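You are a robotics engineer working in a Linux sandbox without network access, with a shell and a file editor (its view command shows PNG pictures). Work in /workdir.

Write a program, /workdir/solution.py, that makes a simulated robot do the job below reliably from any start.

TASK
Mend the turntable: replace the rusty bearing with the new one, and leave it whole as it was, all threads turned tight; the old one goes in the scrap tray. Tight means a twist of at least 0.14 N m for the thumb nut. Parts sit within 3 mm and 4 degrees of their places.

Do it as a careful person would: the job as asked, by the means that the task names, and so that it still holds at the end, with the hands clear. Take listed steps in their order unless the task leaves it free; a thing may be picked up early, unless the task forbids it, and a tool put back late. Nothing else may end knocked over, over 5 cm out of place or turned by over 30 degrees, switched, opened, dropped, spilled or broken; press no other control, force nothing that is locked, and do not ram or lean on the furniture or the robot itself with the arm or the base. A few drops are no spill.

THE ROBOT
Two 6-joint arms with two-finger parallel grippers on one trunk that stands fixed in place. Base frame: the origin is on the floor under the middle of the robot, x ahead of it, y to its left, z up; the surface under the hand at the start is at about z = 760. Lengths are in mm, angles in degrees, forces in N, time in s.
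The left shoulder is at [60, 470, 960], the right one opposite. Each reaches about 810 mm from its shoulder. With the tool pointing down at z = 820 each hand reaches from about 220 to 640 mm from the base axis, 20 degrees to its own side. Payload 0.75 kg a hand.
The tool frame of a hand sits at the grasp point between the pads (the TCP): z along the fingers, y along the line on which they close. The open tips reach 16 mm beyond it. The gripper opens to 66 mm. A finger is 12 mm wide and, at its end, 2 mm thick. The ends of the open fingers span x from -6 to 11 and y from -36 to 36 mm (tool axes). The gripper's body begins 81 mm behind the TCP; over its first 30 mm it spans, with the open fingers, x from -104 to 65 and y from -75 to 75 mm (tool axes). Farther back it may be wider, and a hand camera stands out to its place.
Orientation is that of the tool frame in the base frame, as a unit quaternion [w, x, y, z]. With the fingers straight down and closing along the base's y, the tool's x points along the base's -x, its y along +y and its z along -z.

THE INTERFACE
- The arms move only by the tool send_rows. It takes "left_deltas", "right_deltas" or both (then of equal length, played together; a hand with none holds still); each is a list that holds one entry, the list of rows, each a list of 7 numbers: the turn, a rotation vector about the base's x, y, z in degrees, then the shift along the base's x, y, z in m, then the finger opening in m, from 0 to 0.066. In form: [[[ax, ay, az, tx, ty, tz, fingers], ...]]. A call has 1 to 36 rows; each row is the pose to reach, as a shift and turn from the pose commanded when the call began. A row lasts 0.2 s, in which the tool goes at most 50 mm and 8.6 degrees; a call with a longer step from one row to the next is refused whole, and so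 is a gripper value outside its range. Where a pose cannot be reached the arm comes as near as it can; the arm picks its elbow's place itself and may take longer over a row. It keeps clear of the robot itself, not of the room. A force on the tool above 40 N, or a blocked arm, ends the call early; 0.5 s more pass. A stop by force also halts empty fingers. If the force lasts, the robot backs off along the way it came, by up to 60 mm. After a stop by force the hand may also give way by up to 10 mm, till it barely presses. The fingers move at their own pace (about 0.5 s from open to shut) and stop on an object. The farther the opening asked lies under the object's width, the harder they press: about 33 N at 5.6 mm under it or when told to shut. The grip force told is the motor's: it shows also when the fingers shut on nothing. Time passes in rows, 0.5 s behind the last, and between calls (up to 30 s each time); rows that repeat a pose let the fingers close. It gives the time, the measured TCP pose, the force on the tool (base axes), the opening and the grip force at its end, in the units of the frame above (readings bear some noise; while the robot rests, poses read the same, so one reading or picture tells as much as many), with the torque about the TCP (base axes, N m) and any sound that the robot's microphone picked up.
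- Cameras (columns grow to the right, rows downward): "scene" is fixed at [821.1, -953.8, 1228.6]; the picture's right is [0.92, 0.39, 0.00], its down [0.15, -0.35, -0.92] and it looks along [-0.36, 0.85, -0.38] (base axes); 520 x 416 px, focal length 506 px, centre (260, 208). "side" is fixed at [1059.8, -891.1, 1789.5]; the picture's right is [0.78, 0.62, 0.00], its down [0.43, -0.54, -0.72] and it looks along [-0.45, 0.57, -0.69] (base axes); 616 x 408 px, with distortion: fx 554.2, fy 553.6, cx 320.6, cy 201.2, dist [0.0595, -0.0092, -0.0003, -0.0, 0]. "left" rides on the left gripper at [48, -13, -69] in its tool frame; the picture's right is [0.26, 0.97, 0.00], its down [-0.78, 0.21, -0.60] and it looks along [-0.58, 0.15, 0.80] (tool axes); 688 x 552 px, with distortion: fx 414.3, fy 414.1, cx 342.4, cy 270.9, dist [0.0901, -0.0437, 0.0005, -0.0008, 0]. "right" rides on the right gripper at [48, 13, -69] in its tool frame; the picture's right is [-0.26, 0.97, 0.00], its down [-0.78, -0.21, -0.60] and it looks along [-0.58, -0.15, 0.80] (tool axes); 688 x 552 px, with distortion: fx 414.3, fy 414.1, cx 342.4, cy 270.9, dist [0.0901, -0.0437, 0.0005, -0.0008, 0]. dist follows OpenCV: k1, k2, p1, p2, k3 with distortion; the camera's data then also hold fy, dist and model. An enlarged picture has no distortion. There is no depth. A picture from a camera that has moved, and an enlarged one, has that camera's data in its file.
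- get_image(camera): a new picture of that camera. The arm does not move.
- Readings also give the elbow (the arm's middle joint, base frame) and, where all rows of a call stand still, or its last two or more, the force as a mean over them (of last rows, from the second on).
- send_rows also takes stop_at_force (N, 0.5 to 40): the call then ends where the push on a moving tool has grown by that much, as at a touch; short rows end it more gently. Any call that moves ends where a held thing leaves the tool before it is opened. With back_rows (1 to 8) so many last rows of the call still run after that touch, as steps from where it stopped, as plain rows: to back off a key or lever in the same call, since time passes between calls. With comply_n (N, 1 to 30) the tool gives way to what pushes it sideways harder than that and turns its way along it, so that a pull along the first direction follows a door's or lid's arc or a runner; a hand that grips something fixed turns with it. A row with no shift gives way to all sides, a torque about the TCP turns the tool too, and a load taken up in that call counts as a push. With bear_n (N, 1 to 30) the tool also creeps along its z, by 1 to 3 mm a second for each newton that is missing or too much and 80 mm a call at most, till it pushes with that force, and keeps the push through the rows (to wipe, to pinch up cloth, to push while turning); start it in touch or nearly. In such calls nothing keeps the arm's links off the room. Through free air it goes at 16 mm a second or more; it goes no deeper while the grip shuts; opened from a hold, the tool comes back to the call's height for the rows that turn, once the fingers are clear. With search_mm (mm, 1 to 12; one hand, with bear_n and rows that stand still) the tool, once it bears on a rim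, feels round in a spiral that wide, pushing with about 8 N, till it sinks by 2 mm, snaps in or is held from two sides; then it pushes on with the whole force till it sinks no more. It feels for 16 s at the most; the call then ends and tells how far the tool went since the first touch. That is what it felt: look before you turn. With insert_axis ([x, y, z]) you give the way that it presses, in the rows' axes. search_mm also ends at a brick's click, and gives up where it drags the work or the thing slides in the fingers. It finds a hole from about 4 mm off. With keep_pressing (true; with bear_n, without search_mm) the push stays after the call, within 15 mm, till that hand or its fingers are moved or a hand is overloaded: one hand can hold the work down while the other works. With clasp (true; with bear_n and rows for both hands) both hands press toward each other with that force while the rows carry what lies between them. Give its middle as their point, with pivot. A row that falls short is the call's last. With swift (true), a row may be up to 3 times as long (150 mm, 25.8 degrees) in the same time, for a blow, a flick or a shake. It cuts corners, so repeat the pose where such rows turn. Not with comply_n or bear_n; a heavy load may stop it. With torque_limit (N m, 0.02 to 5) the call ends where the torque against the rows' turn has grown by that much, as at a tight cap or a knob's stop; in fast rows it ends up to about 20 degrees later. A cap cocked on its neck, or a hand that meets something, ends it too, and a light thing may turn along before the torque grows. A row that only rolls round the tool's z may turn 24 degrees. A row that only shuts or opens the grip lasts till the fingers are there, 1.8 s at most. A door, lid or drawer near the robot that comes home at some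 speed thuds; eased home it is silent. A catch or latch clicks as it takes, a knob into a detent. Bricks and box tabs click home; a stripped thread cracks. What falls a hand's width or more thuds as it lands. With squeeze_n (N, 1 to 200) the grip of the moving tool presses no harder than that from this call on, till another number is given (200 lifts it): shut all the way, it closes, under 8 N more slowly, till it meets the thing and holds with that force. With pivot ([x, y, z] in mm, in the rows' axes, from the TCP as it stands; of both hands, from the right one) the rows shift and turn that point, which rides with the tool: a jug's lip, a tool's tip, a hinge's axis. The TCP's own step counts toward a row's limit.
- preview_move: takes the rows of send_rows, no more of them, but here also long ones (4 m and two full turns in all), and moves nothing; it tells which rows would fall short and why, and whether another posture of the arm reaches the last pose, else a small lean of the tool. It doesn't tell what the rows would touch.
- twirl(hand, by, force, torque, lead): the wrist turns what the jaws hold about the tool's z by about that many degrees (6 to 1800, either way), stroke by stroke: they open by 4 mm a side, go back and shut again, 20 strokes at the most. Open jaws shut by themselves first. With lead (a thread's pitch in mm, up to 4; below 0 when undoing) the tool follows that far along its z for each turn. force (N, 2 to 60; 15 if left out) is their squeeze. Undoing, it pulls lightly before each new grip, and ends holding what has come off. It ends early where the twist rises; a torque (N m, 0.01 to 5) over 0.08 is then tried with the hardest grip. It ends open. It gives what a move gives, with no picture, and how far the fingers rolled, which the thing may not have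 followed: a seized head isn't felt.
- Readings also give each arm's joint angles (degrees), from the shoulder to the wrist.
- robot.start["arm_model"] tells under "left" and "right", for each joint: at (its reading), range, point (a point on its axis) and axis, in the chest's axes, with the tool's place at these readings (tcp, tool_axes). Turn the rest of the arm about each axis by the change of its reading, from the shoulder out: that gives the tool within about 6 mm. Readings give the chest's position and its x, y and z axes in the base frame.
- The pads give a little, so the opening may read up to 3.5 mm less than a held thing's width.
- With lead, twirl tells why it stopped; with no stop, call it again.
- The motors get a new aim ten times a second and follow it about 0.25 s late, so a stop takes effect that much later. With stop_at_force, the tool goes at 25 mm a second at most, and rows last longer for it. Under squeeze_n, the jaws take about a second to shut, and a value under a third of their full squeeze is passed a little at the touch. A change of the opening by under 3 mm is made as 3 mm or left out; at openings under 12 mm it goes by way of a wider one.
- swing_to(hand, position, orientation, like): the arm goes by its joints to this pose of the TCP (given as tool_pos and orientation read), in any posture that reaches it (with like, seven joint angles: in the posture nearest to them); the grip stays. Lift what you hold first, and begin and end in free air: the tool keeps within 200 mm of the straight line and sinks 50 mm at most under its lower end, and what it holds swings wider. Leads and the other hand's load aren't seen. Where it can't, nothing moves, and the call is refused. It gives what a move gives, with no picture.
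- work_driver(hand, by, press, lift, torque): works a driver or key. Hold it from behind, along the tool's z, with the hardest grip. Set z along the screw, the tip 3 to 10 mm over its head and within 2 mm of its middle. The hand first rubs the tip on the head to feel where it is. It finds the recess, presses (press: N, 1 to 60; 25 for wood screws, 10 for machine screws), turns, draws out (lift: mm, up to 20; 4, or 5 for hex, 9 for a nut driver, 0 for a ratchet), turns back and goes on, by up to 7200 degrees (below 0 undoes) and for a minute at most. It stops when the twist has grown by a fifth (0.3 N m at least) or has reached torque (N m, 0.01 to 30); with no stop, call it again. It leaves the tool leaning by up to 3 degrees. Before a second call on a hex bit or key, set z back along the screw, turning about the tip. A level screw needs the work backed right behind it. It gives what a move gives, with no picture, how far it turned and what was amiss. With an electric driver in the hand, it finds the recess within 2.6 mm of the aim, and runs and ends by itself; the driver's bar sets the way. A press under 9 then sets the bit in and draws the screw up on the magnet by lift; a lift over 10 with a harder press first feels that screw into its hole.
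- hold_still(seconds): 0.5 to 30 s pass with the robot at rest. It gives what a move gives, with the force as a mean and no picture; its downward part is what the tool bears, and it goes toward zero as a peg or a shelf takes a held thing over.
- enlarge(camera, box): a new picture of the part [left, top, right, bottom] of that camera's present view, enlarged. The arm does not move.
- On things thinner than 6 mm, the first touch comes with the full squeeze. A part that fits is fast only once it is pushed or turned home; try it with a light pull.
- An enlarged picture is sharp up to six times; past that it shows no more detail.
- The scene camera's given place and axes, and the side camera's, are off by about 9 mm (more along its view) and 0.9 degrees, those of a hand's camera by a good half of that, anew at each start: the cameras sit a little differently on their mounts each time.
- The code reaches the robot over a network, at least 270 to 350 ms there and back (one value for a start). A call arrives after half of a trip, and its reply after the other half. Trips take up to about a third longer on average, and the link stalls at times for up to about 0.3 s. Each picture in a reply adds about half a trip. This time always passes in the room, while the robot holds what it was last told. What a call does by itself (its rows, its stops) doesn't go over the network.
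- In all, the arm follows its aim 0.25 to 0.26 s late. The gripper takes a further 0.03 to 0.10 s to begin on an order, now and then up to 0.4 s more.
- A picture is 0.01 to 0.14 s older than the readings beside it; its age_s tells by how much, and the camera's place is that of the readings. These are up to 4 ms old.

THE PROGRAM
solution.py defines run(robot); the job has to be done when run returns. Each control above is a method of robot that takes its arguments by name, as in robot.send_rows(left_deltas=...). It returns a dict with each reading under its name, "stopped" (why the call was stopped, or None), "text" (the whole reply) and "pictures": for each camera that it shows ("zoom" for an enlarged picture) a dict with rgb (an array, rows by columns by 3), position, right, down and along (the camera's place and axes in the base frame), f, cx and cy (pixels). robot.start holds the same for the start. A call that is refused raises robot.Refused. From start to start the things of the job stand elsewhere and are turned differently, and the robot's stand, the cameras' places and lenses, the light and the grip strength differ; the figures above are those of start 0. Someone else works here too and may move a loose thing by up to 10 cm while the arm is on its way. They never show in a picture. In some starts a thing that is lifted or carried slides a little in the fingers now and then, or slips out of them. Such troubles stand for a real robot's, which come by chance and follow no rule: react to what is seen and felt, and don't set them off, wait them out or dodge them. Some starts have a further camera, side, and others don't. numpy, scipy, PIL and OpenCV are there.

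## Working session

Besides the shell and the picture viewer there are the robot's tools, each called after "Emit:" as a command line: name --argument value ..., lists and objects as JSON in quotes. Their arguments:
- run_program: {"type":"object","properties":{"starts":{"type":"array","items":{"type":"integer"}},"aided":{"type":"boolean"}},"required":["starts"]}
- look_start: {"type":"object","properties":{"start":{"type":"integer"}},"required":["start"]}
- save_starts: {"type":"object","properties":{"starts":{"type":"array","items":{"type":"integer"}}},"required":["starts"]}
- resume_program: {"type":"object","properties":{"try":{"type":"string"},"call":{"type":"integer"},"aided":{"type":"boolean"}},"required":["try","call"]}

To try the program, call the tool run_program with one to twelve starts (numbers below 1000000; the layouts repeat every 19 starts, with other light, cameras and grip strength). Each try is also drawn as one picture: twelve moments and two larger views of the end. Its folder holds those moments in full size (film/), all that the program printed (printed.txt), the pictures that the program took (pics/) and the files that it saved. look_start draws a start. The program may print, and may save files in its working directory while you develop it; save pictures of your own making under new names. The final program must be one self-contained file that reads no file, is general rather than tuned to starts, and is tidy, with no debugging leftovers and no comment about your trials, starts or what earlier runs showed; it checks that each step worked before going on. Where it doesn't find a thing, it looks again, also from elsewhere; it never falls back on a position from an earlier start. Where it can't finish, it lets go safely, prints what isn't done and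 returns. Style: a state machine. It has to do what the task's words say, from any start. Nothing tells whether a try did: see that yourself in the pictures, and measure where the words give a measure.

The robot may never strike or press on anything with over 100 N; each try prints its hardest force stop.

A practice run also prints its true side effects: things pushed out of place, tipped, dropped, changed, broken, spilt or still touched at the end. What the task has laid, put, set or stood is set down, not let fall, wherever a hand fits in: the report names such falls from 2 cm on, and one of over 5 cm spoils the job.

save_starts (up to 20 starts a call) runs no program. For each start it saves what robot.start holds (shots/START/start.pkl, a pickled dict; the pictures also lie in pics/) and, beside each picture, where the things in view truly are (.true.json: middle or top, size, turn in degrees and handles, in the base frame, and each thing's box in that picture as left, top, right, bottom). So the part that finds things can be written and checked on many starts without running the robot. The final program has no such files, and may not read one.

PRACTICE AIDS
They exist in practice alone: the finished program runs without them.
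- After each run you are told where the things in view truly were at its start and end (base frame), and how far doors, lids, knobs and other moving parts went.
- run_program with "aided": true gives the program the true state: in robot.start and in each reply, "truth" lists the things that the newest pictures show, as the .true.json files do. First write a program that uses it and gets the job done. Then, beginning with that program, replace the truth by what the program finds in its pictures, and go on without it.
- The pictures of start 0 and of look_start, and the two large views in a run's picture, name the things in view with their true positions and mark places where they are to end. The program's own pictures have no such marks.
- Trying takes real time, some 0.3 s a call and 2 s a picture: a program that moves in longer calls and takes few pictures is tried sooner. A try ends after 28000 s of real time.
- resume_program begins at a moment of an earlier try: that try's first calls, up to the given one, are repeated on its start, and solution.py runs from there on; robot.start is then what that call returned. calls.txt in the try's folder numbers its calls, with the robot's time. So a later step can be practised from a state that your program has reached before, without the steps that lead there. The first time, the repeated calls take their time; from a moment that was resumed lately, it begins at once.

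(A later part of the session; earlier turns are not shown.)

```bash
cd /workdir && cat src/e_site.py
```

```text
# ---------------------------------------------------------------- what lies where

class Site:
    """The places of all things but the one that is held. stack lists what is on the spindle, from the foot up."""

    def __init__(self):
        self.board = None
        self.places = {}
        self.stack = [FOOT, OLD, PLATE, NUT, BAT]
        self.missing = set()

    def set_board(self, board):
        self.board = self.places[RAILS] = self.places[EASEL] = board

    def obstacles(self, *but):
        return np.vstack([np.zeros((0, 3))] + [pose.to_outer(thing.body) for thing, pose in self.places.items()
                                               if thing not in but])

    def seat(self, part):
        """The point where the top of a part belongs on the spindle."""
        return at_height(self.places[FOOT].p, BOARD_TOP + part.seat)

    def landmark(self):
        """The part that best shows where the spindle is, while the bat is off."""
        return next(part for part in (NUT, PLATE, FOOT) if part in self.stack)

    def rails(self):
        return self.board.to_outer(RAIL_REST + BAT.height * UP)

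    def on_turntable(self, part):
        return gap(self.places[part].p, self.places[FOOT].p) < FOOT.radius

    def in_tray(self, point):
        return TRAY in self.places and np.all(np.abs(self.places[TRAY].to_inner(point)[:2]) < TRAY_HALF)

    def inside_board(self, points):
        """How far points lie from the board's edge; below 0 outside."""
        return (BOARD_HALF - np.abs(self.board.to_inner(points)[..., :2])).min(-1)

    def rest(self, part, point):
        """Where the top of a part lies when it is put down at a point."""
        if gap(point, self.places[FOOT].p) < 20:
            return at_height(point, BOARD_TOP + part.seat)
        if part is BAT and gap(point, self.rails()) < 35:
            return at_height(point, self.rails()[2])
        floor = BOARD_TOP + TRAY_FLOOR if self.in_tray(point) else BOARD_TOP if self.inside_board(point) > 0 else TABLE_TOP
        return at_height(point, floor + part.height)

    def note(self, part, point):
        """Takes a part's place. What is on the spindle moves together."""
        if part in self.stack:
            for other in self.stack:
                level = self.places[other].p[2] if other in self.places else BOARD_TOP + other.seat
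                self.places[other] = Pose(at_height(point, level))
        self.places[part] = Pose(point)
        self.missing.discard(part)

    def remove(self, part):
        self.places.pop(part, None)
        if part in self.stack:
            self.stack.remove(part)

    def add(self, part, point):
        """A part has come to lie at a point, on the spindle or elsewhere."""
        self.remove(part)
        self.places[part] = Pose(point)
        self.missing.discard(part)
        if gap(point, self.places[FOOT].p) < 8:
            self.stack.append(part)

    def found(self, thing, pose):
        """A thing has been found anew. If it is still on the spindle, the whole turntable is there."""
        if thing is TRAY:
            self.places[TRAY] = pose
            self.missing.discard(TRAY)
        elif thing in self.stack and pose.p[2] > BOARD_TOP + thing.seat - 8:
            self.note(thing, pose.p)
        else:
            self.add(thing, pose.p)

    def free_spots(self, part, wanted, count=12):
        """Roomy places for a part on the board, of those that are wanted."""
        spots = self.board.to_outer(lattice(*[np.arange(-half, half + 1, 10) for half in BOARD_HALF], [part.height]))
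        spots = spots[self.inside_board(spots) > 28 + part.radius / 7]
        spots = spots[[wanted(spot) for spot in spots]]
        if len(spots) == 0:
            return []
        room = cKDTree(self.obstacles(part)[:, :2]).query(spots[:, :2])[0] - part.radius
        score = np.where(room > 8, np.minimum(room, 70) - 0.1 * np.linalg.norm(spots - self.places[FOOT].p, axis=1), -np.inf)
        return [spots[best] for best in peaks(spots, score, 25, count)]


# ---------------------------------------------------------------- hands at work

UPPER_ARM, FOREARM, WRIST_TO_TCP = 306.0, 300.0, 200.0
EASY_REACH, FULL_REACH = 560.0, 590.0       # from the shoulder to the wrist
WRIST_DRAG = 0.05                           # the share of a twist's reading that is the wrist's own, N m
LEAST_TWIST, GOOD_TWIST = 0.19, 0.23        # on the nut, N m; it must have 0.14
PLAY = 3.0                                  # how far a part may seem to be off its seat, mm or degrees
LEAN_IN = 2.5                               # how far the hand leans on the nut, so as not to lift it, mm
LIGHT, MEDIUM, FIRM = 5.0, 17.0, 200.0      # squeezes, N; the lighter, the less they drag the loose turntable
CAMERA, SIGHT = np.array([48.0, 0, -69]), np.array([-0.36, 0, 0.933])      # a clear line of sight, in tool axes


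def hand_boxes(opening):
    """The hand as boxes in tool axes: their lowest and their highest corners."""
    half = opening / 2
    boxes = np.array([(-6, 10, half + 6, 6, TIP), (-10, 12, half + 11.5, -6, 6), (-15, 15, half + 18, -20, -6),
                      (-23, 26, half + 28, -44, -20), (-30, 30, 75, -81, -44), (-104, 65, 75, -WRIST_TO_TCP, -81)])
    return boxes[:, [0, 2, 3]] * [1, -1, 1], boxes[:, [1, 2, 4]]


def hold_of(part, lean):
    """The pose of a part in tool axes, when it is gripped by a tool that leans."""
    R = pointing_down(0, lean).T
    depth = part.grip.depth - 5 * np.sin(np.radians(lean))
    return Pose(np.array([part.grip.x, part.grip.y, TIP]) + depth * R @ UP, R)


def tool_at(point, yaw, hold):
    """The tool's pose that has a held part upright at a point."""
    return Pose(point, turn([0, 0, yaw])) * hold.inverse()


class Hand(Arm):
    """An arm that knows the site. hold is the pose of the held part in tool axes."""

    def __init__(self, robot, side, site):
        super().__init__(robot, side)
        self.site = site
        self.held = self.hold = None
        self.parked = False

    # -- room and reach

    def stretch(self, pose):
        return np.linalg.norm(pose.p - WRIST_TO_TCP * pose.axis - self.shoulder)

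    def radial(self, point):
        return bearing_of(point - self.shoulder)

    def yaw_of(self, pose):
        """The tool's yaw, counted so that the wrist can roll from any such yaw to any other."""
        return self.radial(pose.p) + wrapped(bearing_of(pose.R[:, 1]) - 90 - self.radial(pose.p))

    def clearance(self, pose, points, opening, part=None, hold=None):
        """The distance from the forearm, the hand and a held part to the nearest of some points."""
        wrist = pose.p - WRIST_TO_TCP * pose.axis
        span = min(self.stretch(pose), UPPER_ARM + FOREARM)
        way, along = unit(wrist - self.shoulder), (span ** 2 + UPPER_ARM ** 2 - FOREARM ** 2) / (2 * span)
        elbow = self.shoulder + along * way + np.sqrt(max(UPPER_ARM ** 2 - along ** 2, 0)) * unit(UP - way[2] * way)
        least = distance_to_rod(points[points[:, 2] > wrist[2] - 120], elbow, wrist) - 35
        local = pose.to_inner(points[np.linalg.norm(points - pose.p + 90 * pose.axis, axis=1) < 240])
        low, high = hand_boxes(opening)
        outside = np.maximum(np.maximum(low - local[:, None], local[:, None] - high), 0)
        least = min(least, np.linalg.norm(outside, axis=2).min(initial=100))
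        if part:
            x, y, z = hold.to_inner(local).T
            least = min(least, np.hypot(np.maximum(np.hypot(x, y) - part.radius, 0),
                                        np.maximum(-part.height - z, 0)).min(initial=100))
        return least

    def effort(self, part, point, yaw, hold):
        """How awkward it is to grip or set down a part at a point; infinite if it can't be done."""
        tool = tool_at(point, yaw, hold)
        skew = abs(wrapped(yaw - self.radial(tool.p)))
        stretch = max(self.stretch(tool), self.stretch(tool.shifted(110 * UP)) - 10)
        if stretch > FULL_REACH or skew > 150:
            return np.inf
        on_spindle = gap(point, self.site.places[FOOT].p) < 20
        points = self.site.obstacles(part, *(self.site.stack if on_spindle else []))
        opening = part.grip.width + 10 if self.site.in_tray(point) else part.grip.opening
        room = min(self.clearance(tool.shifted(rise * UP), points, opening) for rise in (0, 35, 70))
        return np.inf if room < 2 else max(25 - room, 0) + 0.3 * max(stretch - EASY_REACH, 0) + 0.04 * skew

    # -- getting about

    def watch(self, stopped):
        """Raises Trouble if a move was cut short or the held part is gone."""
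        if self.held and (self.opening < self.held.grip.width - 6 or self.grip_force < LIGHT):
            part = self.held
            self.site.missing.add(part)
            self.site.places[part] = Pose(self.site.rest(part, (self.pose * self.hold).p))
            self.held, self.load = None, 0.0
            raise Trouble("the %s slipped out of the fingers" % part.name)
        if stopped:
            raise Trouble("the %s arm was stopped: %s" % (self.side, stopped))

    def within_reach(self, pose):
        """A pose, drawn in towards the robot's middle as far as need be."""
        middle = at_height([250, 100 * self.outward], pose.p[2])
        while self.stretch(pose) > FULL_REACH + 5 and gap(pose.p, middle) > 5:
            pose = pose.shifted(4 * unit(middle - pose.p))
        return pose

    def leg(self, a, b, step):
        """Poses along the straight way from a to b."""
        spin = self.yaw_of(b) - self.yaw_of(a)
        unspun = Pose(b.p, turn([0, 0, -spin]) @ b.R)
        angle = abs(spin) + np.linalg.norm(turn_vector(unspun.R @ a.R.T))
        count = int(max(np.linalg.norm(b.p - a.p) / step, angle / 7.5)) + 1
        poses = [(a.towards(unspun, share), turn([0, 0, share * spin])) for share in np.arange(1, count + 1) / count]
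        return [self.within_reach(Pose(pose.p, R @ pose.R)) for pose, R in poses]

    def route(self, goal, margin=18.0):
        """The corners of the lowest way to a pose that keeps clear of everything: up, across and down."""
        start, points = self.pose, self.site.obstacles()

        def is_clear(pose):
            aside = min(gap(pose.p, end.p) + 1.5 * np.linalg.norm(turn_vector(pose.R @ end.R.T)) for end in (start, goal))
            return aside < 4 or self.clearance(pose, points, self.opening, self.held, self.hold) > min(margin, 0.5 * aside)

        for level in np.arange(min(start.p[2], goal.p[2]), 1140, 12):
            corners = [self.within_reach(Pose(at_height(end.p, level), end.R)) for end in (start, goal) if level > end.p[2] + 1]
            corners.append(goal)
            if all(is_clear(pose) for a, b in zip([start] + corners, corners) for pose in self.leg(a, b, 10)):
                return corners
        raise Trouble("the %s hand finds no free way" % self.side)

    def travel(self, goal):
        self.parked = False
        for corner in self.route(goal):
            self.watch(self.follow(self.leg(self.pose, corner, 25 if self.held else 40)))

    def settle(self, pose, within, tries=8):
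        """Trims in free air till the fingertips are within so many mm of a nearby pose."""
        for _ in range(tries):
            now = self.pose
            miss = (now.p + TIP * now.axis - pose.p - TIP * pose.axis) * [1, 1, 0.45]
            if np.linalg.norm(miss) < within and angle_between(now.axis, pose.axis) < within:
                return
            self.watch(self.hop(pose, trim=True))

    def park(self):
        if not self.parked:
            self.travel(Pose([150, 260 * self.outward, 1080], pointing_down(-45 * self.outward)))
            self.parked = True

    def open(self, opening=WIDE):
        if abs(opening - self.grip) > 0.5:
            self.set_grip(opening, 3)

    def shut(self, part, squeeze=FIRM):
        self.set_grip(0, squeeze_n=squeeze)
        if abs(self.opening - part.grip.width) > 3:
            raise Trouble("the fingers missed the %s" % part.name)

    # -- looking

    def view(self):
        """A picture without the fingers and what they hold."""
        view = self.look_past_fingers()
        if self.held:
            view.hide((self.mount.inverse() * self.hold).to_outer(self.held.hull), 8)
        return view

    def look_at(self, point, distance, skew=0.0, lowest=0.0):
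        """Takes a picture of a point from about that far, with the camera skewed from the arm's direction."""
        points, options = self.site.obstacles(), []
        for further, lean, aside in lattice(np.arange(0, 201, 25), np.arange(0, 41, 8), [0, -20, 20, -45, 45]):
            R = pointing_down(self.radial(point) + skew + aside, lean)
            pose = Pose(point - R @ (CAMERA + (distance + further) * SIGHT), R)
            if self.stretch(pose) < FULL_REACH and pose.p[2] > lowest:
                options.append((further / 8 + lean / 4 + abs(aside) / 10, pose))
        best, least = None, np.inf
        for cost, pose in sorted(options, key=lambda option: option[0]):
            if cost < least and self.clearance(pose, points, self.opening, self.held, self.hold) > 25:
                hidden = distance_to_rod(points[points[:, 2] > point[2] + 30], pose.to_outer(CAMERA), point) < 25
                best, least = min((best, least), (pose, cost + 20 * hidden), key=lambda option: option[1])
        if best is None:
            raise Trouble("the %s hand can't look at %s" % (self.side, np.round(point)))
        self.travel(best)
        return self.view()

    def sight(self, part, across=25.0, view=None):
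        """Looks for a part near its known place and notes where it is. Returns its pose, or None."""
        view = view or self.view()
        seen = search(view, part, self.site.places[part], across)
        if seen is None:
            return None
        level = BOARD_TOP + part.seat
        if part in self.site.stack and part.radius > 50 and abs(seen.p[2] - level) < 3 and angle_between(seen.axis, UP) < 2:
            self.new_mark(seen.p, 1000)
            seen = self.calibrate(view, seen, level)
        self.site.note(part, seen.p)
        return seen

    def must_sight(self, part, across=25.0):
        seen = self.sight(part, across)
        if seen is None:
            self.site.missing.add(part)
            raise Trouble("the %s is not where it was" % part.name)
        return seen

    def check_hold(self):
        """Measures how the held part sits in the fingers: first near where it was, then farther off."""
        view = self.look_past_fingers()
        guess = self.pose * self.hold
        for shift, tilt, match in ((3, 2.0, 0.58), (7, 10.0, 0.62)):
            starts = [guess] + candidates(view, self.held, guess, 2 * shift, 2 * shift, shift)
            seen = max((refine(view, self.held, start, [shift] * 3, tilt, prior=guess) for start in starts),
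                       key=lambda sighting: sighting.match)
            if seen.match > match:
                self.hold = self.pose.inverse() * seen.pose
                return

    # -- taking and setting down

    def level(self):
        """The height of the held part's top."""
        return (self.pose * self.hold).p[2]

    def descend(self, point, yaw, step=4.0):
        """Lowers the hold towards a point and a little past it, till it touches. Returns how far above it stopped."""
        for z in np.arange(self.level() - step, point[2] - 9, -step):
            self.watch(self.hop(tool_at(at_height(point, z), yaw, self.hold)))
            if self.level() - z > 2.8:
                break
        return self.level() - point[2]

    def rise(self, height, step=14.0):
        """Goes straight up in short, fine moves."""
        origin = self.pose
        for z in np.linspace(0, height, int(height / step) + 2)[1:]:
            self.watch(self.hop(origin.shifted(z * UP)))

    def reach_round(self, part, yaw, lean):
        """Brings the open fingers round a part."""
        self.hold = hold_of(part, lean)
        self.open(part.grip.opening)

        def over(rise):
            return tool_at(self.site.places[part].p + rise * UP, yaw, self.hold)

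        self.travel(over(0) * Pose([0, 0, -90]))
        self.must_sight(part, 45)
        self.travel(over(part.grip.depth + 14))
        self.must_sight(part, 10)
        self.settle(over(part.grip.depth + 4), 0.7)
        self.watch(self.hop(over(part.grip.depth / 2)))
        for _ in range(3):
            self.watch(self.hop(over(0)))
            if self.level() - self.site.places[part].p[2] < 1.2:
                return
        if self.level() - self.site.places[part].p[2] > 2.5:
            raise Trouble("the fingers don't get round the %s" % part.name)

    def take(self, part, yaw, lean):
        """Grips a part and lifts it free."""
        site = self.site
        self.reach_round(part, yaw, lean)
        place, mounted = Pose(site.places[part].p, turn([0, 0, yaw])), part in site.stack
        self.hold = self.pose.inverse() * place
        self.hold.p[1] = part.grip.y
        self.shut(part)
        site.remove(part)
        self.held, self.load, self.load_centre = part, part.grip.weight, self.hold.p
        self.rise(13)
        if mounted and part.radius < 50 and self.lifts_turntable():
            self.descend(place.p, yaw)
            self.release(part)
            raise Trouble("the %s is held fast" % part.name)
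        if mounted:
            self.rise(max(site.seat(NUT)[2] + part.height + 10 - self.level(), 3))
        self.check_hold()

    def lifts_turntable(self):
        below = self.site.landmark()
        seen = search(self.view(), below, self.site.places[below].shifted(5 * UP), 8, 10)
        return seen is not None and seen.p[2] > self.site.seat(below)[2] + 4

    def let_go(self, opening):
        """Opens the fingers round a part that has come to rest."""
        if self.held:
            self.site.add(self.held, (self.pose * self.hold).p)
        self.held, self.load = None, 0.0
        self.relax()
        self.open(opening)

    def put(self, point, yaw):
        """Sets the held part down at a point and lifts the hand off it."""
        part = self.held
        self.travel(tool_at(point + (30 + self.site.in_tray(point) * TRAY_RIM) * UP, yaw, self.hold))
        if self.site.in_tray(point) and not tray_is_at(self.view(), self.site.places[TRAY]):
            self.site.missing.add(TRAY)
            raise Trouble("the %s is not where it was" % TRAY.name)
        self.check_hold()
        self.travel(tool_at(point + 12 * UP, yaw, self.hold))
        self.settle(tool_at(point + 7 * UP, yaw, self.hold), 1.5)
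        if self.descend(point, yaw) > 6:
            self.rise(25)
            raise Trouble("something lies in the way of the %s" % part.name)
        self.release(part)

    def release(self, part):
        """Takes the fingers off a part and checks that it is where it was left."""
        self.let_go(part.grip.width + 10 if self.site.in_tray((self.pose * self.hold).p) else part.grip.opening)
        self.rise(part.grip.depth + 14)
        self.must_sight(part, 10)

    def lay_down(self):
        """Sets down what is held right where the hand is."""
        if self.held:
            self.descend(self.site.rest(self.held, (self.pose * self.hold).p), self.yaw_of(self.pose))
            self.let_go(self.held.grip.opening)

    def withdraw(self):
        """Takes the hand straight up out of the work, with what it holds."""
        self.relax()
        lowest = self.level() - self.held.height if self.held else self.pose.p[2] - TIP
        if not self.held and self.grip == 0:
            self.open(min(self.opening + 8, WIDE))
        near = self.site.obstacles()
        top = near[np.linalg.norm(near[:, :2] - self.pose.p[:2], axis=1) < 70, 2].max(initial=BOARD_TOP)
        if lowest < top + 20:
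            self.rise(top + 20 - lowest)
        if not self.held:
            self.open()

    # -- work on the spindle

    def sight_spindle(self, yaw, hold):
        """Measures where the spindle is, from the pose in which a part is going to be put on."""
        self.open()
        self.travel(tool_at(self.site.seat(NUT) + 35 * UP, yaw, hold))
        self.must_sight(self.site.landmark())

    def thread_on(self, yaw):
        """Lowers the held part over the spindle till it rests on its seat; the nut, till it rests on the thread."""
        part = self.held
        seat = self.site.seat(part) + (THREAD if part is NUT else 0) * UP
        entry = self.site.seat(NUT) + (part.height + 4) * UP
        self.travel(tool_at(entry + 8 * UP, yaw, self.hold))
        for _ in range(2):
            self.check_hold()
            self.settle(tool_at(entry, yaw, self.hold), 0.9)
            for _ in range(4):
                above = self.descend(seat, yaw)
                if above < 2.2:
                    break
                self.watch(self.hop(tool_at(at_height(seat, self.level() + 3), yaw, self.hold)))
            if -4.5 < above < 2.2:
                return
            self.rise(entry[2] + 6 - self.level())
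        raise Trouble("the %s doesn't go onto the spindle" % part.name)

    def sees_seated(self, part, skew):
        """Whether a look shows a part level on its seat; the nut, on its thread."""
        self.open()
        self.look_at(self.site.seat(part), 100 + part.radius, skew)
        seen = self.must_sight(part, 10)
        above = seen.p[2] - self.site.seat(part)[2] - (THREAD if part is NUT else 0)
        return above < PLAY and (part.radius < 50 or angle_between(seen.axis, UP) < PLAY)

    def wrist_end(self, way):
        """The wrist's angle at the end of a stroke; way 1 undoes the nut, and way -1 does it up."""
        return -162 * way * np.sign(self.axes[5] @ self.home.axis)

    def wind_back(self, way):
        """Lets go of the nut and rolls back for a new stroke. Returns how far the nut stands over its seat."""
        self.relax()
        self.open(NUT.grip.opening)
        self.watch(self.roll(self.wrist_end(-way)))
        return self.must_sight(NUT, 8).p[2] - self.site.seat(NUT)[2]

    def stroke(self, way, squeeze, step=23.0, **options):
        """Grips the nut and rolls it as far as the wrist goes. Returns whether that was cut short."""
        self.settle(tool_at(self.site.places[NUT].p, self.yaw_of(self.pose), self.hold), 0.8)
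        self.shut(NUT, squeeze)
        self.watch(self.hop(self.pose.shifted(-LEAN_IN * UP)))
        stopped = self.roll(self.wrist_end(way), step, **options)
        if self.opening < NUT.grip.width - 3:
            raise Trouble("the fingers came off the %s" % NUT.name)
        return bool(stopped)

    def wring(self):
        """Does the gripped nut up by small steps till it is tight or the fingers slip. Returns whether it is tight."""
        end, most = self.wrist_end(-1), 0.0
        self.shut(NUT)
        for _ in range(16):
            if self.q[5] / end > 1.06:
                return False
            self.watch(self.swing(np.append(self.neutral(self.q)[:5], self.q[5] + 3 * np.sign(end))))
            twist = self.moment[2] - WRIST_DRAG
            most = max(most, twist)
            if most > GOOD_TWIST or twist < most - 0.08:
                break
        return most > LEAST_TWIST
```

```bash
cd /workdir && cat src/f_job.py; cat devrun.py dj.py e14.py e19.py ed.py sm.py
```

```text
# ---------------------------------------------------------------- the job

class State(Enum):
    """The steps of the job, in their order."""
    SURVEY = "find the things"
    BAT_OFF = "take the bat off"
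    UNSCREW = "unscrew the thumb nut"
    NUT_OFF = "take the thumb nut off"
    PLATE_OFF = "take the plate off"
    OLD_OFF = "put the rusty bearing in the scrap tray"
    NEW_ON = "fit the new bearing"
    PLATE_ON = "put the plate back"
    NUT_ON = "put the thumb nut back"
    TIGHTEN = "tighten the thumb nut"
    BAT_ON = "put the bat back"
    CHECK = "check the work and clear the hands"
    DONE = "done"


Plan = namedtuple("Plan", "effort hand lean yaw target end_yaw")

SECOND_GRIP = 15.0      # the effort of setting a part down on its way
TRIES, STEPS = 6, 45    # of each step, and of all together
STROKES = 22            # on the nut, at the most


class Job:
    def __init__(self, robot):
        self.robot, self.site = robot, Site()
        self.hands = [Hand(robot, side, self.site) for side in ("left", "right")]
        self.main = self.hands[0]
        self.state, self.failures, self.failed_grips = State.SURVEY, 0, []

    def use(self, hand):
        for other in self.hands:
            if other is not hand:
                other.park()
        return hand

    def nearest(self, point):
        return min(self.hands, key=lambda hand: gap(hand.shoulder, point))

    # -- finding things

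    def scout(self, hand, points, distance):
        """Yields a picture of each point from high up, once the camera's place on the hand is known."""
        for point in points:
            view = self.use(hand).look_at(point, distance, 25 * hand.outward * (-1) ** self.failures, lowest=1060)
            if hand.mount is hand.stated_mount:
                wide = hand.look()
                hand.open(30)
                fitted = hand.fit_mount([wide, hand.look()])
                hand.open()
                if not fitted:
                    continue
                view = hand.view()
            yield point, view

    def find_turntable(self, hand, points):
        """Finds the turntable by its bat, and calibrates a hand on it from several sides."""
        for point, view in self.scout(hand, points, 280):
            seen = search(view, BAT, Pose(point), 150, 20, 5)
            if seen:
                break
        else:
            raise Trouble("the %s hand doesn't see the turntable" % hand.side)
        hand.new_mark(*((self.site.seat(BAT), 2) if hand is not self.hands[0] else (seen.p, 1000)))
        for distance, skew in ((190, 45), (190, -45), (150, 0), (None, None)):
            if seen is None:
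                raise Trouble("the %s hand has lost sight of the turntable" % hand.side)
            hand.calibrate(view, seen, BOARD_TOP + BAT.seat)
            self.site.note(BAT, at_height(hand.mark, BOARD_TOP + BAT.seat))
            if distance:
                view = hand.look_at(self.site.seat(BAT), distance, skew)
                seen = search(view, BAT, self.site.places[BAT], 35, 20, 5)

    def spot(self, hand, thing, point, levels):
        """The pose of a thing, if it is seen around a point and then also from near by."""
        site = self.site
        view = hand.look_at(point, 330 if thing is TRAY else 270, 15 * hand.outward * (-1) ** self.failures)
        if thing is TRAY:
            return find_tray(view, site.board)
        for level in levels:
            seen = search(view, thing, Pose(at_height(point, level)), 170, 10, allowed=lambda p: site.inside_board(p) > -70)
            if seen:
                site.places[thing] = Pose(seen.p)
                seen = search(hand.look_at(seen.p, 150), thing, seen, 15)
            if seen:
                return seen
        return None

    def find(self, thing, last):
        """Looks for a thing around the last place that it was thought to be at, and then all over the board."""
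        site, levels = self.site, []
        if thing is not TRAY:
            levels = [BOARD_TOP + thing.height] + [site.rails()[2]] * (thing is BAT)
            if gap(last, site.places[FOOT].p) < FOOT.radius + 40:
                levels = [*np.arange(BOARD_TOP + thing.seat, site.seat(NUT)[2] + thing.height, 20), *levels]
        around = site.board.to_outer(lattice([-75, 75], [-240, -80, 80, 240], [0]))
        for point in [last, *sorted(around, key=lambda point: gap(point, last))]:
            hand = next((hand for hand in self.hands if hand.held), self.nearest(point))
            seen = gap(hand.shoulder, point) < 800 and self.spot(self.use(hand), thing, point, levels)
            if seen:
                return site.found(thing, seen)
        site.places[thing] = Pose(last)
        raise Trouble("the %s is nowhere to be seen" % thing.name)

    # -- carrying things

    def plan(self, part, source, hands, targets):
        """The easiest way for one of the hands to bring a part to one of some (target, further effort).

        The bat is not turned on its way, so that it comes back as it was.
        """
        best = Plan(np.inf, None, 0, 0, None, 0)
        yaws = np.arange(-180, 180, 15)
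        turning = np.abs(wrapped(yaws[:, None] - yaws)) * (10 if part is BAT else 0.04)
        for hand in hands:
            for lean in (0, 8, 16, 24):
                hold = hold_of(part, lean)
                taking = 0.7 * lean + np.array([hand.effort(part, source, yaw, hold) for yaw in yaws])
                taking += 8 * sum(np.abs(wrapped(yaws - grip.yaw)) < 25 for grip in self.failed_grips if grip.hand is hand)
                for target, further in targets:
                    if taking.min() + further < best.effort:
                        efforts = taking[:, None] + turning + [hand.effort(part, target, yaw, hold) for yaw in yaws] + further
                        first, last = np.unravel_index(efforts.argmin(), efforts.shape)
                        if efforts.min() < best.effort:
                            best = Plan(efforts.min(), hand, lean, yaws[first], target, yaws[last])
        return best

    def plan_to(self, part, target, hands):
        """The first leg of a part's way to a target, where one of the hands is to put it."""
        source = self.site.places[part].p
        takers = [self.main] if part in self.site.stack else self.hands
        best = self.plan(part, source, [hand for hand in hands if hand in takers], [(target, 0)])
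        if best.effort > SECOND_GRIP:
            spots = self.site.free_spots(part, lambda spot: all(gap(spot, hand.shoulder) < 600 for hand in self.hands), 8)
            onward = [(spot, SECOND_GRIP + self.plan(part, spot, hands, [(target, 0)]).effort) for spot in spots]
            best = min(best, self.plan(part, source, takers, onward), key=lambda plan: plan.effort)
        return best

    def spots_aside(self, part):
        """Places of rest, the best first. The nut leaves room for the plate, and both for the other hand."""
        site, main = self.site, self.main
        if part is BAT:
            return [site.rails()]
        taken = self.spots_aside(PLATE)[:1] if part is NUT else []

        def suits(spot):
            return gap(spot, main.shoulder) < EASY_REACH and all(gap(spot, other) > PLATE.radius + 45 for other in taken)

        return (site.free_spots(part, lambda spot: suits(spot) and spot[1] * main.outward > 90)
                or site.free_spots(part, suits))

    def plan_aside(self, part):
        targets = [(spot, 0.3 * rank) for rank, spot in enumerate(self.spots_aside(part))]
        return self.plan(part, self.site.places[part].p, [self.main], targets)

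    def pick_up(self, part, plan):
        if plan.hand is None:
            raise Trouble("no hand gets at the %s" % part.name)
        try:
            self.use(plan.hand).take(part, plan.yaw, plan.lean)
        except Trouble:
            self.failed_grips.append(plan)
            raise
        return plan.hand

    def take_off(self, part):
        if self.site.on_turntable(part):
            plan = self.plan_aside(part)
            self.pick_up(part, plan).put(plan.target, plan.end_yaw)

    def bring_near(self, part, target, hands):
        """The plan for one of the hands to bring a part to a target, once the part lies within that hand's reach."""
        for _ in range(3):
            plan = self.plan_to(part, target, hands)
            if plan.target is target:
                return plan
            self.pick_up(part, plan).put(plan.target, plan.end_yaw)
        raise Trouble("the %s can't be brought within reach" % part.name)

    def put_on(self, part):
        """Puts a part on the spindle and checks that it sits right; if it doesn't, it comes off again."""
        hand, site = self.main, self.site
        if part not in site.stack:
            self.take_off(part)
            plan = self.bring_near(part, site.seat(part), [hand])
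            self.use(hand).sight_spindle(plan.end_yaw, hold_of(part, plan.lean))
            self.pick_up(part, plan).thread_on(plan.end_yaw)
            hand.release(part)
        if not any(self.use(hand).sees_seated(part, skew) for skew in (0, 40)):
            self.take_off(part)
            raise Trouble("the %s doesn't sit right" % part.name)

    # -- the steps

    def survey(self):
        site, (left, right) = self.site, self.hands
        for hand in self.hands:
            if not hand.parked:
                hand.travel(Pose(at_height(hand.pose.p, 1080), hand.pose.R))
        self.find_turntable(left, lattice([350, 460], [80, 220, -40], [BOARD_TOP + BAT.seat]))
        middle = at_height(site.seat(BAT), BOARD_TOP)
        views = [view for _, view in self.scout(left, middle + [[0, -120, 0], [50, 210, 0], [-80, 170, 0]], 385)]
        board = find_board(views, middle)
        if board is None:
            raise Trouble("the board is not to be seen")
        site.set_board(board)
        self.find_turntable(right, site.seat(BAT) + [[0, 0, 0], [0, -80, 0], [-60, 0, 0]])
        self.main = self.nearest(middle)
        self.find(TRAY, board.to_outer(np.array([20, -200, 0])))
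        self.find(NEW, board.to_outer(np.array([-30, -170, 0])))
        return State.BAT_OFF

    def bat_off(self):
        self.take_off(BAT)
        return State.UNSCREW

    def unscrew(self):
        """Turns the nut till two strokes have raised it no further."""
        if NUT not in self.site.stack:
            return State.NUT_OFF
        hand, heights = self.use(self.main), []
        hand.reach_round(NUT, hand.radial(self.site.seat(NUT)), 0)
        for _ in range(STROKES):
            heights.append(hand.wind_back(1))
            if len(heights) > 2 and min(heights[-3:]) > THREAD - 1.5 and heights[-1] - heights[-3] < 0.8 * PITCH:
                hand.release(NUT)
                return State.NUT_OFF
            running = len(heights) > 1 and heights[-1] - heights[-2] > PITCH / 2 and heights[-1] > heights[0] + PITCH / 2
            hand.stroke(1, LIGHT if running else FIRM)
        raise Trouble("the thumb nut doesn't come loose")

    def nut_off(self):
        if self.failures:
            self.unscrew()
        self.take_off(NUT)
        return State.PLATE_OFF

    def plate_off(self):
        self.take_off(PLATE)
        return State.OLD_OFF

    def old_off(self):
        site = self.site
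        if not site.in_tray(site.places[OLD].p):
            plan = self.bring_near(OLD, site.rest(OLD, site.places[TRAY].p), self.hands)
            self.pick_up(OLD, plan).put(plan.target, plan.end_yaw)
        return State.NEW_ON

    def new_on(self):
        self.put_on(NEW)
        return State.PLATE_ON

    def plate_on(self):
        self.put_on(PLATE)
        return State.NUT_ON

    def nut_on(self):
        self.put_on(NUT)
        return State.TIGHTEN

    def tighten(self):
        """Spins the nut down, feels for its seat over the last turns, and then wrings it tight."""
        if NUT not in self.site.stack:
            return State.NUT_ON
        hand, before = self.use(self.main), np.inf
        hand.reach_round(NUT, hand.radial(self.site.seat(NUT)), 0)
        for _ in range(STROKES):
            height = hand.wind_back(-1)
            if PLAY < height < before - PITCH / 2:
                hand.stroke(-1, LIGHT)
            elif hand.stroke(-1, MEDIUM, 7, torque_limit=0.06) or height < PITCH:
                if hand.wring():
                    break
            before = height
        else:
            height = np.inf
        hand.release(NUT)
        if height > PLAY + PITCH:
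            self.state = State.UNSCREW
            raise Trouble("the thumb nut doesn't turn home")
        return State.BAT_ON

    def bat_on(self):
        self.put_on(BAT)
        return State.CHECK

    def check(self):
        """Looks once more that the rusty bearing lies in the tray, and takes the hands away."""
        site = self.site
        for thing in (TRAY, OLD):
            self.find(thing, site.places[thing].p)
        if not site.in_tray(site.places[OLD].p):
            self.old_off()
            return State.CHECK
        for hand in self.hands:
            hand.park()
        return State.DONE

    # -- the state machine

    def recover(self):
        """After a trouble: looks for what has gone missing, and frees the hands."""
        for hand in self.hands:
            if not hand.parked:
                hand.withdraw()
        for thing in list(self.site.missing):
            self.find(thing, self.site.places[thing].p)
        for hand in self.hands:
            if hand.held:
                self.set_aside(hand)

    def set_aside(self, hand):
        """Sets down what a hand holds."""
        part, site = hand.held, self.site
        here = (hand.pose * hand.hold).p
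        spots = self.spots_aside(part) if part is BAT else site.free_spots(part, lambda spot: gap(spot, hand.shoulder) < 590)
        options = [(hand.effort(part, spot, yaw, hand.hold) + 0.02 * gap(spot, here) + 0.1 * abs(aside), spot, yaw)
                   for spot in spots[self.failures % 2:] or spots for aside in range(-90, 91, 15)
                   for yaw in [hand.yaw_of(hand.pose) + aside]]
        effort, spot, yaw = min(options, key=lambda option: option[0], default=(np.inf, None, 0))
        if effort == np.inf:
            raise Trouble("there is no room for the %s" % part.name)
        hand.put(spot, yaw)

    def step(self):
        try:
            if self.failures:
                self.recover()
            self.state = getattr(self, self.state.name.lower())()
            self.failures, self.failed_grips = 0, []
        except (Trouble, self.robot.Refused) as trouble:
            print("Trouble while trying to %s: %s" % (self.state.value, trouble))
            self.failures += 1

    def give_up(self):
        """Sets down what is held, takes the hands away and tells what is left to do."""
        for hand in sorted(self.hands, key=lambda hand: hand.parked):
            for action in (hand.withdraw, lambda: hand.held and self.set_aside(hand), hand.lay_down, hand.withdraw, hand.park):
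                try:
                    action()
                except (Trouble, self.robot.Refused) as trouble:
                    print("Trouble while letting go: %s" % trouble)
        steps = list(State)
        print("Not done: %s." % "; ".join(step.value for step in steps[steps.index(self.state):-1]))

    def run(self):
        for _ in range(STEPS):
            self.step()
            if self.state is State.DONE:
                return print("The turntable is mended, and the rusty bearing is in the scrap tray.")
            if self.failures >= TRIES:
                break
        self.give_up()


# ---- development harness
import pickle, traceback, time, base64, zlib
np.set_printoptions(suppress=True, precision=2, linewidth=200)
LOG = []; SNAPS = {}; STATE = {}; SNAPSHOT = None
def truth(r, name):
    for t in r.get('truth') or []:
        if t['name'] == name: return t
def tpos(r, name):
    t = truth(r, name); return np.array([*t['centre'][:2], t['foot_top_z'][1]])
def err(arm, pose):
    n = arm.pose; return np.r_[n.p - pose.p, turn_vector(n.R @ pose.R.T)]
def plain(o, memo):
    if isinstance(o, Counted): return ('$robot',)
    if isinstance(o, View): return None
    if isinstance(o, Enum): return ('$enum', o.name)
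    if isinstance(o, Thing): return ('$global', [k for k, v in globals().items() if v is o][0])
    if isinstance(o, dict): return ('$dict', [(plain(k, memo), plain(v, memo)) for k, v in o.items() if k not in ('pictures',)])
    if isinstance(o, tuple) and hasattr(o, '_fields'): return ('$named', type(o).__name__, [plain(v, memo) for v in o])
    if isinstance(o, (list, tuple, set)): return ('$seq', type(o).__name__, [plain(v, memo) for v in o])
    if type(o).__name__ in globals() and hasattr(o, '__dict__'):
        if id(o) in memo: return ('$ref', id(o))
        memo[id(o)] = o
        return ('$obj', type(o).__name__, id(o), plain(o.__dict__, memo))
    if isinstance(o, np.ndarray): return o.copy()
    return None if callable(o) else o
def revive(o, robot, memo):
    if not isinstance(o, tuple): return o
    r = lambda v: revive(v, robot, memo)
    if o[0] == '$robot': return robot
    if o[0] == '$enum': return State[o[1]]
    if o[0] == '$global': return globals()[o[1]]
    if o[0] == '$dict': return {r(k): r(v) for k, v in o[1]}
    if o[0] == '$named': return globals()[o[1]](*map(r, o[2]))
    if o[0] == '$seq': return dict(list=list, tuple=tuple, set=set)[o[1]](map(r, o[2]))
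    if o[0] == '$ref': return memo[o[1]]
    x = memo[o[2]] = object.__new__(globals()[o[1]]); x.__dict__.update(r(o[3])); return x
class Counted:
    def __init__(self, robot): self._r = robot; self.calls = 0; self.start = robot.start; self.Refused = robot.Refused; self.last = robot.start; self.t = 0
    def __getattr__(self, name):
        f = getattr(self._r, name)
        def g(**k):
            self.calls += 1; r = f(**k); self.last = r; self.t = r.get('t', self.t)
            if name in ('get_image', 'enlarge'): self.shot = r; LOG.append(dict(kind='shot', call=self.calls, k=k, truth=r.get('truth')))
            return r
        return g
def snapshot(robot, tag=''):
    SNAPS[robot.calls] = plain(STATE, {}); print('[%d t%.0f] %s' % (robot.calls, robot.t, tag))
DIAG = []; ROBOT = []
def diag(*a): DIAG.append('%d ' % ROBOT[0].calls + ' '.join(str(x) for x in a))
def instrument(robot):
    ROBOT.append(robot)
    look, send = Arm.look, Arm.send
    def look2(self, *a, **k):
        v = look(self, *a, **k)
        LOG.append(dict(kind='pic', call=robot.calls, side=self.side, cam=(v.pose.p, v.pose.R), mount=(self.mount.p, self.mount.R), w=self.opening, q=self.q.copy(), offsets=self.offsets.copy(), n=len(LOG)))
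        return v
    def send2(self, aims, grips=None, **o):
        q0 = self.q.copy(); a0 = self.aim.copy(); s = send(self, aims, grips, **o)
        LOG.append(dict(kind='rows', call=robot.calls, side=self.side, q0=q0, a0=a0, aims=np.array(aims), q=self.q.copy(), sag=self.sag.copy(), o=o, pose=(self.pose.p, self.pose.R), r={k: v for k, v in self.reply.items() if k != 'pictures'}))
        if s: diag('STOP', s)
        for l in self.reply['text'].splitlines():
            if not l.startswith(('left', 'right', 'chest', 't:', 'stopped')): diag('   >>', l)
        return s
    swing = Arm.swing
    def swing2(self, aim):
        q0 = self.q.copy(); a0 = self.aim.copy(); s = swing(self, aim)
        LOG.append(dict(kind='swing', call=robot.calls, side=self.side, q0=q0, a0=a0, aims=np.array([aim]), q=self.q.copy(), sag=self.sag.copy(), load=self.load, pose=(self.pose.p, self.pose.R), r={k: v for k, v in self.reply.items() if k != 'pictures'}))
        for l in self.reply['text'].splitlines():
            if not l.startswith(('left', 'right', 'chest', 't:')): diag('   >>', l)
        return s
    Arm.look, Arm.send, Arm.swing = look2, send2, swing2
    LOG.append(dict(kind='start', r={k: v for k, v in robot.start.items() if k != 'pictures'}))
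def run(robot):
    robot = Counted(robot); instrument(robot)
    if SNAPSHOT:
        robot.calls, s = pickle.loads(zlib.decompress(base64.b64decode(SNAPSHOT))); STATE.update(revive(s, robot, {}))
    try: main(robot)
    except Exception: print("\n".join(traceback.format_exc().splitlines()[-4:])[-500:])
    open('diag.txt', 'w').write('\n'.join(DIAG) + '\n')
    pickle.dump(LOG, open('log.pkl', 'wb')); pickle.dump(SNAPS, open('snaps.pkl', 'wb'))
NAMES={'foot':'turntable foot','plate':'turntable plate'}
def true_of(part,r=None):
    t=truth(r or ROBOT[0].last,NAMES.get(part.name,part.name))
    return t and (np.array([*t['centre'][:2],t['foot_top_z'][1]]),t.get('tilt'))
def wrap(cls,name,after):
    f=getattr(cls,name)
    def g(self,*a,**k):
        r=f(self,*a,**k);after(self,r,*a,**k);return r
    setattr(cls,name,g)
def d_sight(self,r,part,*a,**k):
    t=true_of(part)
    diag('sight',self.side,part.name,'NONE' if r is None else '%s ax %s'%(r.p,np.degrees(r.axis[:2])),'d',t and r and r.p-t[0],'true',t)
def d_hold(self,r):
    t=true_of(self.held);P=self.pose*self.hold
    diag('hold',self.held.name,self.hold.p,'ax',np.degrees(self.hold.axis[:2]),'world ax',np.degrees(P.axis[:2]),'d',t and P.p-t[0],'true',t,'w',self.opening)
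def d_hop(self,r,pose,trim=False):
    diag('  hop' if trim else '  HOP',self.side,pose.p,'err',err(self,pose),'Fz',self.reply[self.side+'_contact_force'][2])
_refine=refine
def refine(view,part,*a,**k):
    s=_refine(view,part,*a,**k);REF.append((part.name[:3],float(round(s.match,2)),float(round(s.visible,2))));return s
REF=[]
def d_ref(self,r,*a,**k):
    if REF: diag('     fits',sorted(REF,key=lambda x:-x[1])[:3]);REF.clear()
wrap(Hand,'sight',d_sight);wrap(Hand,'check_hold',d_hold);wrap(Arm,'hop',d_hop)
for n in ('sight','check_hold','look_at'): wrap(Hand,n,d_ref)
wrap(Hand,'descend',lambda s,r,*a,**k:diag('descend left',r))
wrap(Hand,'wind_back',lambda s,r,*a,**k:diag('nut height %.2f'%r))
wrap(Hand,'travel',lambda s,r,goal:diag(' travel',s.side,goal.p,'yaw %.0f'%s.yaw_of(goal),'err',err(s,goal)))
wrap(Job,'pick_up',lambda s,r,part,plan:diag('took',part.name,plan.hand.side,'e%.0f lean %d yaw %d'%(plan.effort,plan.lean,plan.yaw),'to',plan.target,plan.end_yaw))
wrap(Hand,'wring',lambda s,r:diag('wring %.2f'%r))
def d_roll(s,r,to,*a,**k): diag('  roll',a,'J6 %.1f lead %.2f'%(s.q[5],s.aim[5]-s.q[5]),'M',s.moment,'Fz',s.reply[s.side+'_contact_force'][2],r)
wrap(Arm,'roll',d_roll)
def d_nut(s,r,*a):
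    t=[truth(ROBOT[0].shot,n) or {} for n in ('thumb nut','turntable foot')];diag('   foot',t[1].get('centre'),t[1].get('yaw'),'nut yaw',t[0].get('yaw'),'w',s.opening,'gf',s.grip_force)
wrap(Hand,'wind_back',d_nut)
wrap(Hand,'lifts_turntable',lambda s,r:diag('lifts',r));wrap(Hand,'lifts_turntable',d_ref)
def main(robot):
    J=STATE.get('J') or Job(robot);STATE['J']=J;marks=[];step=Job.step
    def step2(self):
        SNAPS[robot.calls]=plain(STATE,{});marks.append('%s@%d'%(J.state.name,robot.calls));diag('=====',J.state.name);step(self)
    Job.step=step2
    try: J.run()
    finally: diag(*marks)
# whole job with injected drops
import random
def main(robot):
    J=STATE.get('J') or Job(robot);STATE['J']=J;marks=[];step=Job.step;rng=random.Random(str(robot.start['left_tool_pos'])+'SEED');drops=[]
    def step2(self):
        SNAPS[robot.calls]=plain(STATE,{});marks.append('%s@%d'%(J.state.name,robot.calls));diag('=====',J.state.name);step(self)
    Job.step=step2
    send=Arm.send
    def send2(self,aims,grips=None,**o):
        part=self.held
        if part and grips is None and len(aims)>1 and not o and not SNAPSHOT and part not in drops and J.failures==0 and rng.random()<CHANCE[part.name[0]]*len(aims):
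            drops.append(part);k=rng.randrange(len(aims));z=(self.chain(aims[k]+self.offsets)[0]*self.hold).p
            send(self,aims[:k+1]+[aims[min(k+1,len(aims)-1)]],[0]*k+[min(part.grip.width+7,66)]*2);self.set_grip(self.grip,1);self.set_grip(0)
            print('DROP',part.name,z.round(),'@%d'%robot.calls);diag('DROP',part.name,z);return 'dropped'
        return send(self,aims,grips,**o)
    Arm.send=send2
    try: J.run()
    finally: diag(*marks)
CHANCE=dict(w=.01,p=.012,t=.03,r=.02,n=.03)
def sub(path, old, new):
    s=open(path).read()
    assert s.count(old)==1, (path, old, s.count(old))
    open(path,'w').write(s.replace(old,new))
def between(path, a, b, new):
    s=open(path).read();i=s.index(a);j=s.index(b,i) if b else len(s)
    open(path,'w').write(s[:i]+new+s[j:])
A,B,C,D,E,F=['/workdir/src/'+n for n in ('a_geom.py','b_view.py','c_arm.py','d_parts.py','e_site.py','f_job.py')]
import sys,re,subprocess,pickle,numpy as np
W=[]
for run in sys.argv[1:]:
    D=open(run+'/diag.txt').read().replace('array','').splitlines();L=pickle.load(open(run+'/log.pkl','rb'));S=[e for e in L if e['kind']=='shot']
    for i,l in enumerate(D):
        if 'NONE' in l:
            c=int(l.split()[0]);n=re.search(r'sight \w+ (.*) NONE',l)[1];n={'foot':'turntable foot','plate':'turntable plate'}.get(n,n)
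            T=[(e['call'],t['centre']) for e in S for t in e['truth'] or [] if t['name']==n]
            a=[t for k,t in T if k<c][-1:];b=[t for k,t in T if k>=c][:1];g=[x for x in D[:i] if 'travel' in x or 'HOP' in x][-1]
            print(run[5:],c,n,a,b,D[i+1].split('fits')[-1][:22],'hand',re.search(r'\[.*?\]',g)[0])
        if 'STOP' in l and 'torque' not in l: print(run[5:],l[:90])
    w=[e for e in L if e['kind']=='swing' and e['call']<=max([int(l.split()[0]) for l in D if 'wring' in l],default=0)][-8:]
    W.append('%.2f'%max([e['r'][e['side']+'_moment'][2] for e in w],default=0))
print('wring',*W)
subprocess.run(['python3','an19.py']+sys.argv[1:]);subprocess.run('python3 hs.py %s | cut -c1-60'%' '.join(sys.argv[1:]),shell=True)
```

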